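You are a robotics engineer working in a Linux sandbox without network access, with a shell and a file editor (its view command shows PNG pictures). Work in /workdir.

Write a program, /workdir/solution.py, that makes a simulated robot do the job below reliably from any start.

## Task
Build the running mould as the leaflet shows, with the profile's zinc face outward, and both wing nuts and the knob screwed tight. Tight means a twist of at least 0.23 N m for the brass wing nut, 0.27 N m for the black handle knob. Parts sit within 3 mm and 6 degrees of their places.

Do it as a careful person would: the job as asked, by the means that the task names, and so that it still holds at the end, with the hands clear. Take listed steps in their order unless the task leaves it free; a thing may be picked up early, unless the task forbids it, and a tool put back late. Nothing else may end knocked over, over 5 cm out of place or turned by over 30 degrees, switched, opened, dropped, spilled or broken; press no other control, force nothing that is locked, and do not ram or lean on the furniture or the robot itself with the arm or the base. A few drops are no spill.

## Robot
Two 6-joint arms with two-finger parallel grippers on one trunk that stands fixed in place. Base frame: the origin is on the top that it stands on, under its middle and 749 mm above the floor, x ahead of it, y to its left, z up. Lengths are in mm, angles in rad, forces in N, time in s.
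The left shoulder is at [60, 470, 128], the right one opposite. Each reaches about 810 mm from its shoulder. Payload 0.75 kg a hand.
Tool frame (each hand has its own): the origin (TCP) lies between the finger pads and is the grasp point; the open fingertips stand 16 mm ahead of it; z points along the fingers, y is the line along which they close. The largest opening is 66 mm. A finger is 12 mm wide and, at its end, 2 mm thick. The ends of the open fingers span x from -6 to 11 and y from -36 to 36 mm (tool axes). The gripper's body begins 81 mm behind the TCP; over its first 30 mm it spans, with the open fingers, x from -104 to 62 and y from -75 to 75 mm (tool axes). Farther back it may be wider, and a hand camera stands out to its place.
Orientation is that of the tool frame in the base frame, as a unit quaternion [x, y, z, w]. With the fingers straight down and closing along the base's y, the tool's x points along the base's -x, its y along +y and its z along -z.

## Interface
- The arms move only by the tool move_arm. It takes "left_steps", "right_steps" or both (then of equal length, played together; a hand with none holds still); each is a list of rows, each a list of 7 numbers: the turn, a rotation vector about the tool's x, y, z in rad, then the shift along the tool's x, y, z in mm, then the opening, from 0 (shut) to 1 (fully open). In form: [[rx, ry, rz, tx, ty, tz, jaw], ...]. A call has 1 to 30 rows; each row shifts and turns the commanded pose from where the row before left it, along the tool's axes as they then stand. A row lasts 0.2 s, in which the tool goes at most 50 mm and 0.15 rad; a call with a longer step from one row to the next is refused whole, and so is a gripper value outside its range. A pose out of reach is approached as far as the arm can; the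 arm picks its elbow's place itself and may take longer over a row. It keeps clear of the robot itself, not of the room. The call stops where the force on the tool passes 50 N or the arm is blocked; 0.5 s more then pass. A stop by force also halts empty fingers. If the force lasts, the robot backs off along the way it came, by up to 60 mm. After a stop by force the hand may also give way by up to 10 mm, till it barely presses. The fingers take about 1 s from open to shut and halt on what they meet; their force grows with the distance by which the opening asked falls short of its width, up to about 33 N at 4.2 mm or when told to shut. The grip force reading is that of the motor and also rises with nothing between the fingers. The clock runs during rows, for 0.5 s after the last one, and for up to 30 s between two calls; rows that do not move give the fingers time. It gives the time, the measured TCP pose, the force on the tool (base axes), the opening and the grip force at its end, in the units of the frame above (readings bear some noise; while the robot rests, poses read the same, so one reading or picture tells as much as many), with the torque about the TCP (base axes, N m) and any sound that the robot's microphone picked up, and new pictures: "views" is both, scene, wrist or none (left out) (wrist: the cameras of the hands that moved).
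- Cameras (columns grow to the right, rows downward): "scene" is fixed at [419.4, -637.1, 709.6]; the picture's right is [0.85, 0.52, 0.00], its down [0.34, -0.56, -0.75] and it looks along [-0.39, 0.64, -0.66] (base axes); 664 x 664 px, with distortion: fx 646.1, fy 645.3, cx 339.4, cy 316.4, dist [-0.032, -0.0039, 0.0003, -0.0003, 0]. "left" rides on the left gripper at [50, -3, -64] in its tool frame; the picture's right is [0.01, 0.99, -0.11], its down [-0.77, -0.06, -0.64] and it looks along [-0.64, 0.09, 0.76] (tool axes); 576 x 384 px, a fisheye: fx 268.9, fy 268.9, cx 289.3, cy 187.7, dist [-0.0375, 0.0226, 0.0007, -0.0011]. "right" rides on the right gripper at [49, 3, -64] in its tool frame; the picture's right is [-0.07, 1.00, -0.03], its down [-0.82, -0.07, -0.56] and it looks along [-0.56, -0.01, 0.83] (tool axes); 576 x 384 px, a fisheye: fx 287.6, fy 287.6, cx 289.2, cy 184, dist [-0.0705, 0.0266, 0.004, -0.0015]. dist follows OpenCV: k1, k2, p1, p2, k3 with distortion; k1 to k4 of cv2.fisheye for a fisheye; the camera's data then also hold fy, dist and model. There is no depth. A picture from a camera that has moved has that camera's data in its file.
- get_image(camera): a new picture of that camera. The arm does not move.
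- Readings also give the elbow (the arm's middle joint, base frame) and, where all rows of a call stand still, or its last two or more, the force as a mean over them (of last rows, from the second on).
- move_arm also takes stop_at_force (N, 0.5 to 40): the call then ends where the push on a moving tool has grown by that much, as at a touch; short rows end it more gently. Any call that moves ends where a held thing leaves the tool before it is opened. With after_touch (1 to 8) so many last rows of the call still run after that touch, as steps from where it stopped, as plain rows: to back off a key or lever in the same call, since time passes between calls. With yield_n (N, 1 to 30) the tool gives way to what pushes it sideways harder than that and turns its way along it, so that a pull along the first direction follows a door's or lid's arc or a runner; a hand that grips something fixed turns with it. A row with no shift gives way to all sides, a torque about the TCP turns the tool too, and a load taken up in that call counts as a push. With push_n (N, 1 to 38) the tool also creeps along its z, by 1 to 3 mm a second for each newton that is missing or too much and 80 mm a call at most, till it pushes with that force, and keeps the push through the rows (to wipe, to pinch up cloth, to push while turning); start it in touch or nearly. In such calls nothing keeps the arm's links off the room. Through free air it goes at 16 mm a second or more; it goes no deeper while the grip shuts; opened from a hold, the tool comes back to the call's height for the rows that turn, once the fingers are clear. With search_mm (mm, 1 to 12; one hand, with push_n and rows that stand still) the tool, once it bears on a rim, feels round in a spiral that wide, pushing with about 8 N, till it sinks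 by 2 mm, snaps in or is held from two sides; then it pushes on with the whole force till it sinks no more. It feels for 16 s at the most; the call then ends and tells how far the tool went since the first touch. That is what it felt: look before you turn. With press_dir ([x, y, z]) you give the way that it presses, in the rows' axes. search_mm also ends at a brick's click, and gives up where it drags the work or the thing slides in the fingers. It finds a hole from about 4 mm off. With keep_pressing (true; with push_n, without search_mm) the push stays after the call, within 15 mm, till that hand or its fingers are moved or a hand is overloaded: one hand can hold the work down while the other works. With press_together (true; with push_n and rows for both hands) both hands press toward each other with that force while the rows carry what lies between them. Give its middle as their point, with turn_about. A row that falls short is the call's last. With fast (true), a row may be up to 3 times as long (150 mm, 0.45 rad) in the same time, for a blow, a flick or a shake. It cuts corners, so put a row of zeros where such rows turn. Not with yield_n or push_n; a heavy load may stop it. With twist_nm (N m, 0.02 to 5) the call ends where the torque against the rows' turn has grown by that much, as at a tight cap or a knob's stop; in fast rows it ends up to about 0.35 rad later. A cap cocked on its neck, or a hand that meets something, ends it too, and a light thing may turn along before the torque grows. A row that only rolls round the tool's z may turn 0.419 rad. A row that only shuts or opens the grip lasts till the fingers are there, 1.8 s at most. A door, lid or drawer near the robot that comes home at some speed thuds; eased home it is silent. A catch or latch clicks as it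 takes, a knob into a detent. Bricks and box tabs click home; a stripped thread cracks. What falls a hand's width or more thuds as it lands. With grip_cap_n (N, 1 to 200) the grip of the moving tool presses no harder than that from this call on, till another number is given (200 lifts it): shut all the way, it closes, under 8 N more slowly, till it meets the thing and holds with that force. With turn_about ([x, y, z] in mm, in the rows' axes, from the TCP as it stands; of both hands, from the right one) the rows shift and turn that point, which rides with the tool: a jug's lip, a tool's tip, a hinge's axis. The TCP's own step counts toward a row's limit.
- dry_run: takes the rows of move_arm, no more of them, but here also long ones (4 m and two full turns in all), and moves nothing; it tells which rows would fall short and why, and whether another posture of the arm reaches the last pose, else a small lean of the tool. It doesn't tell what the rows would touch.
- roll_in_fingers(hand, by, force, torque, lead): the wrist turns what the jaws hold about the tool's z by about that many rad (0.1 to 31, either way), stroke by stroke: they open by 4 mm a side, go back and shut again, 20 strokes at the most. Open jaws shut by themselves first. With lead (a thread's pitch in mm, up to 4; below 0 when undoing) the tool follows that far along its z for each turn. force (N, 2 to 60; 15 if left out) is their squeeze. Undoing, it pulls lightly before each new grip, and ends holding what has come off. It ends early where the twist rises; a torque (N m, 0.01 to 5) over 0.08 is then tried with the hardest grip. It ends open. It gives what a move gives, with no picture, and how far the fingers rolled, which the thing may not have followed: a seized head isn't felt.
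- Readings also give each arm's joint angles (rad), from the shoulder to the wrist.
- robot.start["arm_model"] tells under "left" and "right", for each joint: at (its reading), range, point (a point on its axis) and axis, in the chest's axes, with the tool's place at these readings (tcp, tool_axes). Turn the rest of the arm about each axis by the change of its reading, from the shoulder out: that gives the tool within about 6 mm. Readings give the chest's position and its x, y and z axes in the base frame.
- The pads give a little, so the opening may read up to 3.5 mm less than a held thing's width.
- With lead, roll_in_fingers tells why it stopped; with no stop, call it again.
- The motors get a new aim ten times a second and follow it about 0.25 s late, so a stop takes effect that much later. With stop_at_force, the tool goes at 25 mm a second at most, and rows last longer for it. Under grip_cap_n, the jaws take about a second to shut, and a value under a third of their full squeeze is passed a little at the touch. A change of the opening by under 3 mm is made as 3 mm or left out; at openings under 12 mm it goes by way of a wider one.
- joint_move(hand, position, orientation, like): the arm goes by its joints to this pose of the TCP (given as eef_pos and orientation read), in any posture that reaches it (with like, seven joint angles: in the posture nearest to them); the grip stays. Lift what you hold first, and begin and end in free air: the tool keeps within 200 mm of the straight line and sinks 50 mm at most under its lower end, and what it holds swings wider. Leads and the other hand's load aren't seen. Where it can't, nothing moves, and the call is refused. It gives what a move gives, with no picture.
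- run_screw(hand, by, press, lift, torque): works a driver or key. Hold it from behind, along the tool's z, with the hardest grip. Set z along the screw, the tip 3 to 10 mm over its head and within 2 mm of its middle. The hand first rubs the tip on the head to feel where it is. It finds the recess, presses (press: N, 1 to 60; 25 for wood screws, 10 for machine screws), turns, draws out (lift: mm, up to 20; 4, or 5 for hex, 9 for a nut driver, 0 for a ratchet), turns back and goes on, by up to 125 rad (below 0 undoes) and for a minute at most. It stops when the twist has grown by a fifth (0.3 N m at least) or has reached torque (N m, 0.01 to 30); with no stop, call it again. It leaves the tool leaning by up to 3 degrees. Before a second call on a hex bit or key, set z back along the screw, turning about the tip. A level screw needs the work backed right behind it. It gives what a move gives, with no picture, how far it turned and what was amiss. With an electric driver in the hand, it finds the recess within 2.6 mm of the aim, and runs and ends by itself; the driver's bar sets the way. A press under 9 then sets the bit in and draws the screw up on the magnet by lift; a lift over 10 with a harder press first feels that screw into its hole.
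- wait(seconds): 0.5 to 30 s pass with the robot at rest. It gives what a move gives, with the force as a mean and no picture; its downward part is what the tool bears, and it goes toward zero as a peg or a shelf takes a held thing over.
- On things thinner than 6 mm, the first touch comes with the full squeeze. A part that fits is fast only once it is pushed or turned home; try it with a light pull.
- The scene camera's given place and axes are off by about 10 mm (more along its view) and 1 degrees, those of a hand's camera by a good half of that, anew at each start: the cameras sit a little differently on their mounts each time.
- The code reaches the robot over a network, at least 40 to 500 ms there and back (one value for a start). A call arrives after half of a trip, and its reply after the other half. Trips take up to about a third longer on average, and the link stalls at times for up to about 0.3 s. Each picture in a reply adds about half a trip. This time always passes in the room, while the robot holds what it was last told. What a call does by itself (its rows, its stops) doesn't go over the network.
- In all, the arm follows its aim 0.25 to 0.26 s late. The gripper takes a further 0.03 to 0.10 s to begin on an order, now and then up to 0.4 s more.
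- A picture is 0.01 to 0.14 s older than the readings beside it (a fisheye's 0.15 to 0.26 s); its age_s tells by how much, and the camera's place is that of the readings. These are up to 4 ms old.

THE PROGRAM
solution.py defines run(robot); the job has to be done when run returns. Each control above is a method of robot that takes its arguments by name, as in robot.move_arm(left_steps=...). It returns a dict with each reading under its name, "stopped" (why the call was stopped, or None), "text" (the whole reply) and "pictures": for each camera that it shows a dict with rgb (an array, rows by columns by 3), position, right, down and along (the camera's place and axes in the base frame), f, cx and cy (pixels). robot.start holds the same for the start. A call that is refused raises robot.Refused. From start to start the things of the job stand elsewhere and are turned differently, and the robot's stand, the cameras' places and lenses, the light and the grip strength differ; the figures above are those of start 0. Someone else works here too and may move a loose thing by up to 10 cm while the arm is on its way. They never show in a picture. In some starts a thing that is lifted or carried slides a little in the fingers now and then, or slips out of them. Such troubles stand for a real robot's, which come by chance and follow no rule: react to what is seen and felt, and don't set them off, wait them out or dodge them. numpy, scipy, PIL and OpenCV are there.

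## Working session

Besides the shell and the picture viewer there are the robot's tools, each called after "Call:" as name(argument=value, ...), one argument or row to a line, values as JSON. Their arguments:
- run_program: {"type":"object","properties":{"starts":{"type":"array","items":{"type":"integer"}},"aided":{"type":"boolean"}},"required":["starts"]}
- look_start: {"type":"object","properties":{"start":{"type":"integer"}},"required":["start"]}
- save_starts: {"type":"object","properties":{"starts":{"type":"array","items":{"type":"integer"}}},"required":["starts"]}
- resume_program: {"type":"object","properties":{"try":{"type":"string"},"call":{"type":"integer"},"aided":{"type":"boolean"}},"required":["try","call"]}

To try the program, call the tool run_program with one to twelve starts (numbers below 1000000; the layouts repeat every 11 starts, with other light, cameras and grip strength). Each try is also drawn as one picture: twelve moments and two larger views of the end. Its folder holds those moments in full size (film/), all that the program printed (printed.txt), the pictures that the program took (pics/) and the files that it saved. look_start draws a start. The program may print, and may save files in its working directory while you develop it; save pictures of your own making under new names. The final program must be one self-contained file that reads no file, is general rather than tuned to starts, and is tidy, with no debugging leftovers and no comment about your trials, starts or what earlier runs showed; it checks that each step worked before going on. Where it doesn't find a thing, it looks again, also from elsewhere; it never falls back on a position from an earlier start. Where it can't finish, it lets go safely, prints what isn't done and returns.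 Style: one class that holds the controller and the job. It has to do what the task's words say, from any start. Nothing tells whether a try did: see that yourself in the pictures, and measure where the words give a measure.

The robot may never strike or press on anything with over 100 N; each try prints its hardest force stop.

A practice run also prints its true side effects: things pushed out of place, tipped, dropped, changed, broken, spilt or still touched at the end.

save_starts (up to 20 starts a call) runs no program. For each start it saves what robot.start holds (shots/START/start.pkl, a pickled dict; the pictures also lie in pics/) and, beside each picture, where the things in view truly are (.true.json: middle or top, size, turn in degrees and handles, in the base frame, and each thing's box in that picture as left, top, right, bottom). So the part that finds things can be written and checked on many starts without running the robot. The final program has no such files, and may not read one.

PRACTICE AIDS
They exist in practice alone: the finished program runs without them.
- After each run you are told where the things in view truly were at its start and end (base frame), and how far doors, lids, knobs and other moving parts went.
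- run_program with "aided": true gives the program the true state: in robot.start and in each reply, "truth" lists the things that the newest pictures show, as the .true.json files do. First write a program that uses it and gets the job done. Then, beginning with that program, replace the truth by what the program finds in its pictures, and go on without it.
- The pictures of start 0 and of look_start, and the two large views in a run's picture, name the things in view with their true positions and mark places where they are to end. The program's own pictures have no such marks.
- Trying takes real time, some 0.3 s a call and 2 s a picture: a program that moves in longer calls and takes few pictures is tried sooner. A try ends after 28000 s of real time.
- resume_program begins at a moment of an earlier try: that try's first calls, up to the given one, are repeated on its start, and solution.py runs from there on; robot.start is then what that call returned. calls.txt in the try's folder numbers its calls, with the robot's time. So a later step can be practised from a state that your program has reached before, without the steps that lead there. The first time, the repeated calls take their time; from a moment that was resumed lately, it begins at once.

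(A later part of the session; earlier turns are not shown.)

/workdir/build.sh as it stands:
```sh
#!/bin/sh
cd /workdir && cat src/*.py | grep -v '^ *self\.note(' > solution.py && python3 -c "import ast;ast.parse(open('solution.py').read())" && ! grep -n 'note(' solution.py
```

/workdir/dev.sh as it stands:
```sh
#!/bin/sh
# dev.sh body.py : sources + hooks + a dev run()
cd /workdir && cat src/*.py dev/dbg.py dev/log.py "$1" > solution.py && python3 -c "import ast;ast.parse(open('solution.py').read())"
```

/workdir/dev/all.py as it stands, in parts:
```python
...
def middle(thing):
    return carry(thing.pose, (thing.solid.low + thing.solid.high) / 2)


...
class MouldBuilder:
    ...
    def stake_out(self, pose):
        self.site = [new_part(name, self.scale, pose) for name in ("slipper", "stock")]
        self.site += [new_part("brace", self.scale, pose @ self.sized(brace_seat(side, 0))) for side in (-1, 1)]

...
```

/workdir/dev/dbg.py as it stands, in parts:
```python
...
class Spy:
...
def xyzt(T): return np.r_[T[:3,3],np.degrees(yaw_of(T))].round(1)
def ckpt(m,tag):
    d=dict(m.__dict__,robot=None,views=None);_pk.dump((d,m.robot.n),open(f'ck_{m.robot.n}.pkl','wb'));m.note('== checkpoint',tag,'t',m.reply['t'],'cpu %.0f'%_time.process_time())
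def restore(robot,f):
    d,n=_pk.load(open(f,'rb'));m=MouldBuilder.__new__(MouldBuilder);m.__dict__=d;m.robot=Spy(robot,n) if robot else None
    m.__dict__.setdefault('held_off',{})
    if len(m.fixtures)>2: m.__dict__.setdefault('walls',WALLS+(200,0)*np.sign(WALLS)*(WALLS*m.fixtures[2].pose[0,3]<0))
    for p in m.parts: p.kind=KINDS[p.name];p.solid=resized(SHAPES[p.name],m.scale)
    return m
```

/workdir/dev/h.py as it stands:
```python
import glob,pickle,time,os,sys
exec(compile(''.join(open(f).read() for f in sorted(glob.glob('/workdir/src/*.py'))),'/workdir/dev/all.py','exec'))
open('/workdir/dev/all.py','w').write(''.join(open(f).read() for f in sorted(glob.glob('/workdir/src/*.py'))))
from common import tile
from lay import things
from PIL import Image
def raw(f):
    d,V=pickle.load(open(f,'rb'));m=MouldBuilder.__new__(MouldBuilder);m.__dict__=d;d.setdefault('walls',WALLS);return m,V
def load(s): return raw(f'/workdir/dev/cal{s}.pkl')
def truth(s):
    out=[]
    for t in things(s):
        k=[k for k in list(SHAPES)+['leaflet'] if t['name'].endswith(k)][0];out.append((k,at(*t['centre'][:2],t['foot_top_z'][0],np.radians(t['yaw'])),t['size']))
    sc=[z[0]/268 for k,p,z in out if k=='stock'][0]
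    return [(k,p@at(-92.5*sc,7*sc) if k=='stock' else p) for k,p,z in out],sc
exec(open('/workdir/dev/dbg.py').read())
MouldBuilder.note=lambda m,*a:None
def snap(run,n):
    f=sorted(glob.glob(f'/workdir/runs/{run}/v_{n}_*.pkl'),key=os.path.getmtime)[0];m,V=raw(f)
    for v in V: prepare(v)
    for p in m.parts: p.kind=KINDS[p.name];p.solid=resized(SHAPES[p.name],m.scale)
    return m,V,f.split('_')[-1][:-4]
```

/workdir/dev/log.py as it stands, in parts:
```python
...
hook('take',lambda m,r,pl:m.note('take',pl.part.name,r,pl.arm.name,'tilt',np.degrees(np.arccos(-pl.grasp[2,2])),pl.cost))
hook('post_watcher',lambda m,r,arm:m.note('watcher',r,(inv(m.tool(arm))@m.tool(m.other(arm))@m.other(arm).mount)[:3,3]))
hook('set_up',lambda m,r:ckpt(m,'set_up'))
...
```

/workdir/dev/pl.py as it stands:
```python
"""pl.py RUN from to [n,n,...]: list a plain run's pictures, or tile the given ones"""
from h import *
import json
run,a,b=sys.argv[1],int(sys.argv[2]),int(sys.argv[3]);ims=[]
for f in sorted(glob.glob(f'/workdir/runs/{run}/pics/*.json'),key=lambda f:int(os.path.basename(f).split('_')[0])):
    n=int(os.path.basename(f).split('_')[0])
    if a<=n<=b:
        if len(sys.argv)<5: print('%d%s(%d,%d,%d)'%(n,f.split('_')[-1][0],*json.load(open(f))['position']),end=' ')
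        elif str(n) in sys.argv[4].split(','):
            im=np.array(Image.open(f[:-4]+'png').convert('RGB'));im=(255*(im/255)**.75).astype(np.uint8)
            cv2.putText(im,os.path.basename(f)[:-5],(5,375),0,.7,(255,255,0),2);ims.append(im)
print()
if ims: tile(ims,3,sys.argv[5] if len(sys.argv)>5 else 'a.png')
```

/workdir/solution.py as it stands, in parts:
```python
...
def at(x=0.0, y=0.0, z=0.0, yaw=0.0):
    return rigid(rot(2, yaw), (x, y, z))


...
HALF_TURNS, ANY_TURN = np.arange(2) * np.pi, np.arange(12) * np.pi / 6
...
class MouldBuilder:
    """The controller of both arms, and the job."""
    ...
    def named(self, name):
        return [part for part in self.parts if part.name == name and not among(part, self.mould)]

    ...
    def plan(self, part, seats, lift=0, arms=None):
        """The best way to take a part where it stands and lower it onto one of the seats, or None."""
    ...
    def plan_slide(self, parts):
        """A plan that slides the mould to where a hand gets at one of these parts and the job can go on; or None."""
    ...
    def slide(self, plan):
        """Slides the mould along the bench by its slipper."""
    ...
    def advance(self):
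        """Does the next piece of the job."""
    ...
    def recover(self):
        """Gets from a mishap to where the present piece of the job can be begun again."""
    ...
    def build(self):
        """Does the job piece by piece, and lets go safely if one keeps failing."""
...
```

View /workdir/dev/a.png

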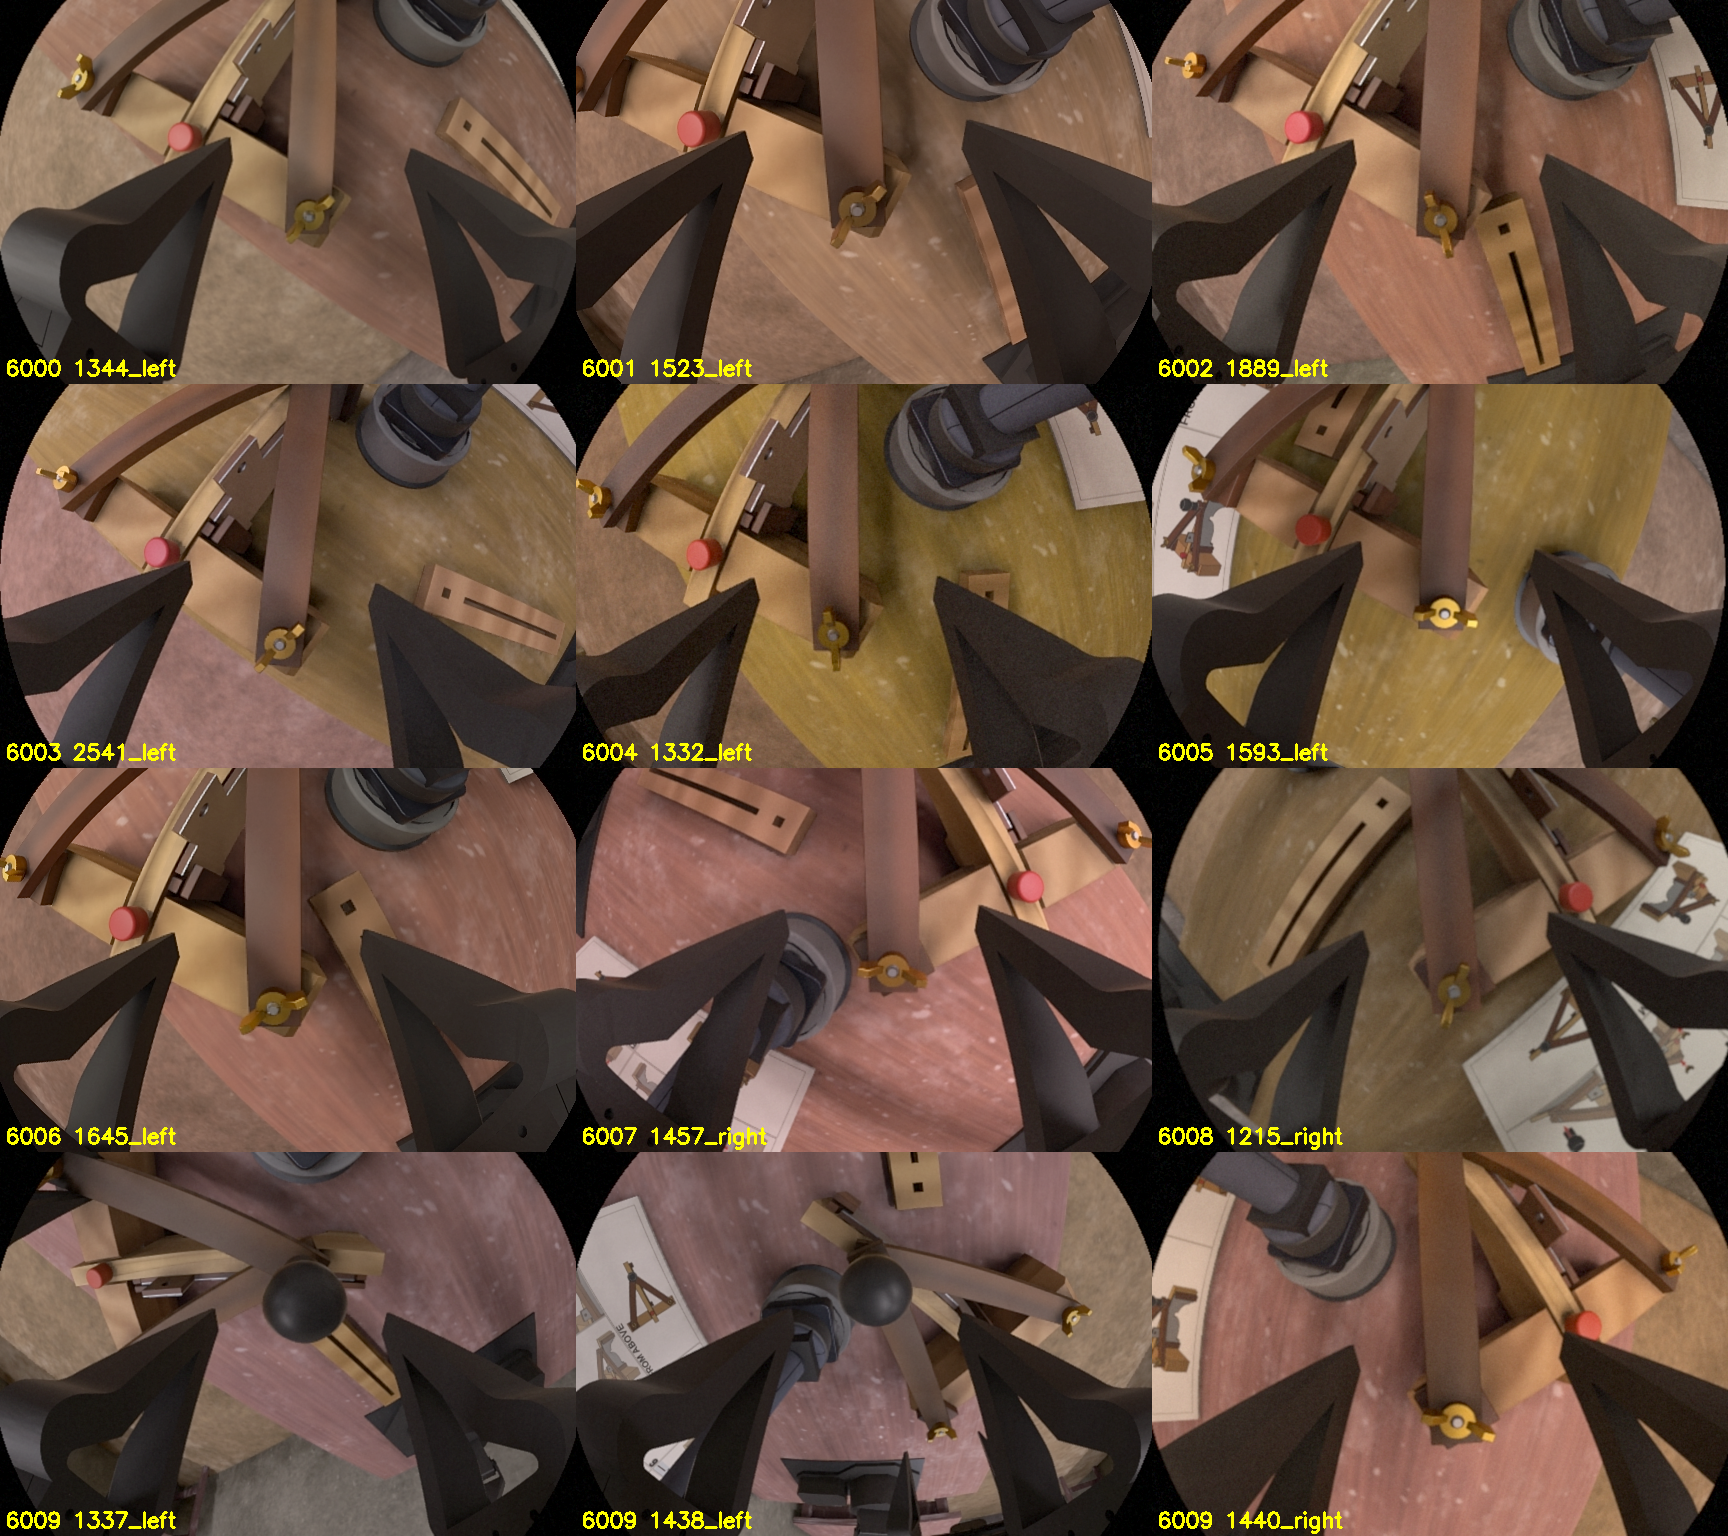

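```bash
cd /workdir/dev; python3 pl.py 053_start6003 600 1900 615,617,622,624,892,899,1163,1170,1493,1500,1508,1518
```

```text
(no output)
```

View /workdir/dev/a.png

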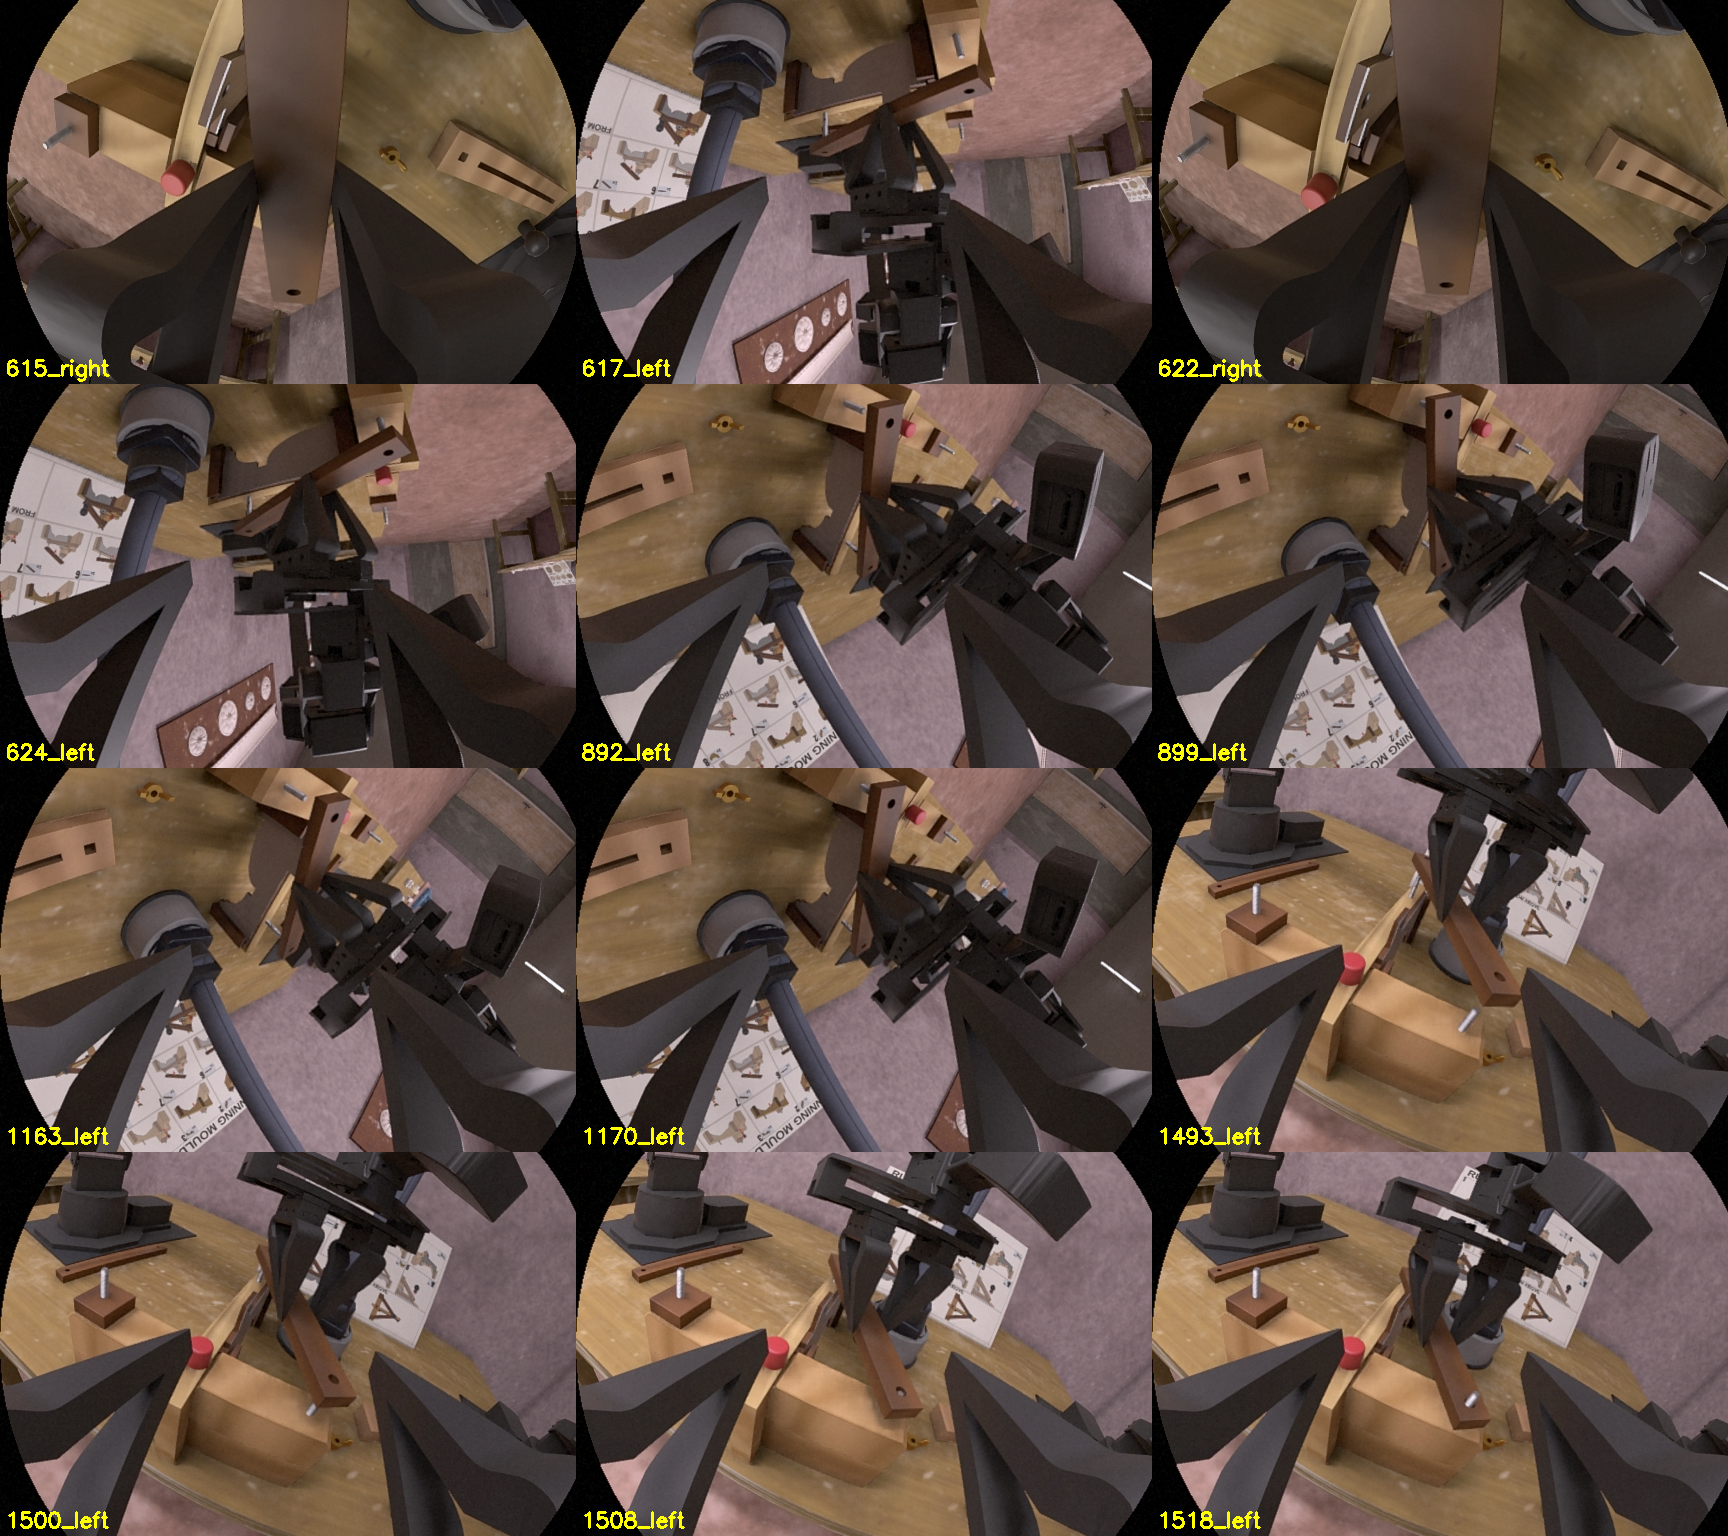

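```bash
cd /workdir && cat > dev/r9.py <<'EOF'
def run(robot):
    global ANY_TURN
    m=restore(robot,'/workdir/runs/052_start5009/ck_943.pkl');m.errand=None
    try:
        nut=m.named('nut')[0];home=nut.pose
        for yaw in (0,20):
            nut.pose=at(65,-27,m.bench,np.radians(yaw));plan=m.plan_slide([nut]);nut.pose=home
            if not plan: print('no plan');continue
            was=xyzt(m.mould[0].pose)
            try:
                m.slide(plan);print('slid',plan.arm.name,plan.shift,plan.grasp[:3,3],was,xyzt(m.mould[0].pose),[(t['name'][-5:],t['centre'],t['yaw']) for t in m.robot.truth if t['name'][-5:] in('ipper','stock','plate')])
            except RuntimeError as e:
                print('mishap',e);m.recover()
        m.build()
    except Exception:
        import traceback;t=traceback.format_exc();print(t.splitlines()[-1]);open('err.txt','a').write(t)
EOF
./dev.sh dev/r9.py
```

```text
(no output)
```

Call:
resume_program(
  try="052_start5009",
  call=943,
  aided=true,
)

```text
start 5009: the program ran to its end; ended at 1744 s after 131 calls; force stops 0; side effects: horse nut1 is still touched; picture: runs/054_start5009/film.png
truly, at the start (base frame, mm): slotted beech slipper middle [168.0, 153.0, 54.0], turned -107.0 degrees; notched pine stock middle [142.0, -214.0, 54.0], turned 107.0 degrees; zinc profile plate middle [224.0, -156.0, 51.0], turned -68.0 degrees; red-headed locking pin middle [262.0, -252.0, 36.0], turned 147.0 degrees; dark wooden brace middle [158.0, 271.0, 3.0], turned 12.0 degrees; dark wooden brace middle [149.0, 342.0, 3.0], turned 11.0 degrees; brass wing nut middle [10.0, -106.0, 6.0], turned -115.0 degrees; brass wing nut middle [-3.0, -208.0, 6.0], turned -81.0 degrees; black handle knob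 middle [38.0, -285.0, 23.0], turned -61.0 degrees; leaflet middle [453.0, 197.0, 128.0], turned -98.0 degrees; slotted wooden block middle [229.0, -169.0, 9.0], turned 112.0 degrees
truly, at the end (base frame, mm): slotted beech slipper middle [235.0, 29.0, 54.0], turned -49.0 degrees; notched pine stock middle [287.0, -41.0, 54.0], turned -49.0 degrees; zinc profile plate middle [300.0, -64.0, 51.0], turned -49.0 degrees; red-headed locking pin middle [235.0, 29.0, 58.0], turned 100.0 degrees; dark wooden brace middle [254.0, -58.0, 83.0], turned -21.0 degrees; dark wooden brace middle [319.0, -3.0, 95.0], turned 103.0 degrees; brass wing nut middle [296.0, 84.0, 131.0], turned -110.0 degrees; brass wing nut middle [172.0, -25.0, 98.0], turned -131.0 degrees; black handle knob middle [38.0, -285.0, 23.0], turned -61.0 degrees; leaflet middle [453.0, 197.0, 128.0], turned -98.0 degrees; slotted wooden block middle [226.0, -171.0, 9.0], turned 112.0 degrees
slid left [47.63 27.5   0.  ] [ 0.   38.5  79.11] [197.6  30.7  -1.6 -49.5] [236.3  52.1  -1.1 -50.5] [('ipper', [233.0, 53.0, 54.0], -50.0), ('stock', [282.0, -18.0, 54.0], -50.0), ('plate', [295.0, -42.0, 51.0], -50.0)]
slid left [ -0. -30.   0.] [ 0.   38.5  79.11] [236.3  52.1  -1.1 -50.5] [239.   28.6  -1.1 -49.5] [('ipper', [235.0, 29.0, 54.0], -49.0), ('stock', [287.0, -41.0, 54.0], -49.0), ('plate', [300.0, -64.0, 51.0], -49.0)]
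TypeError: <lambda>() takes 3 positional arguments but 4 were given
```

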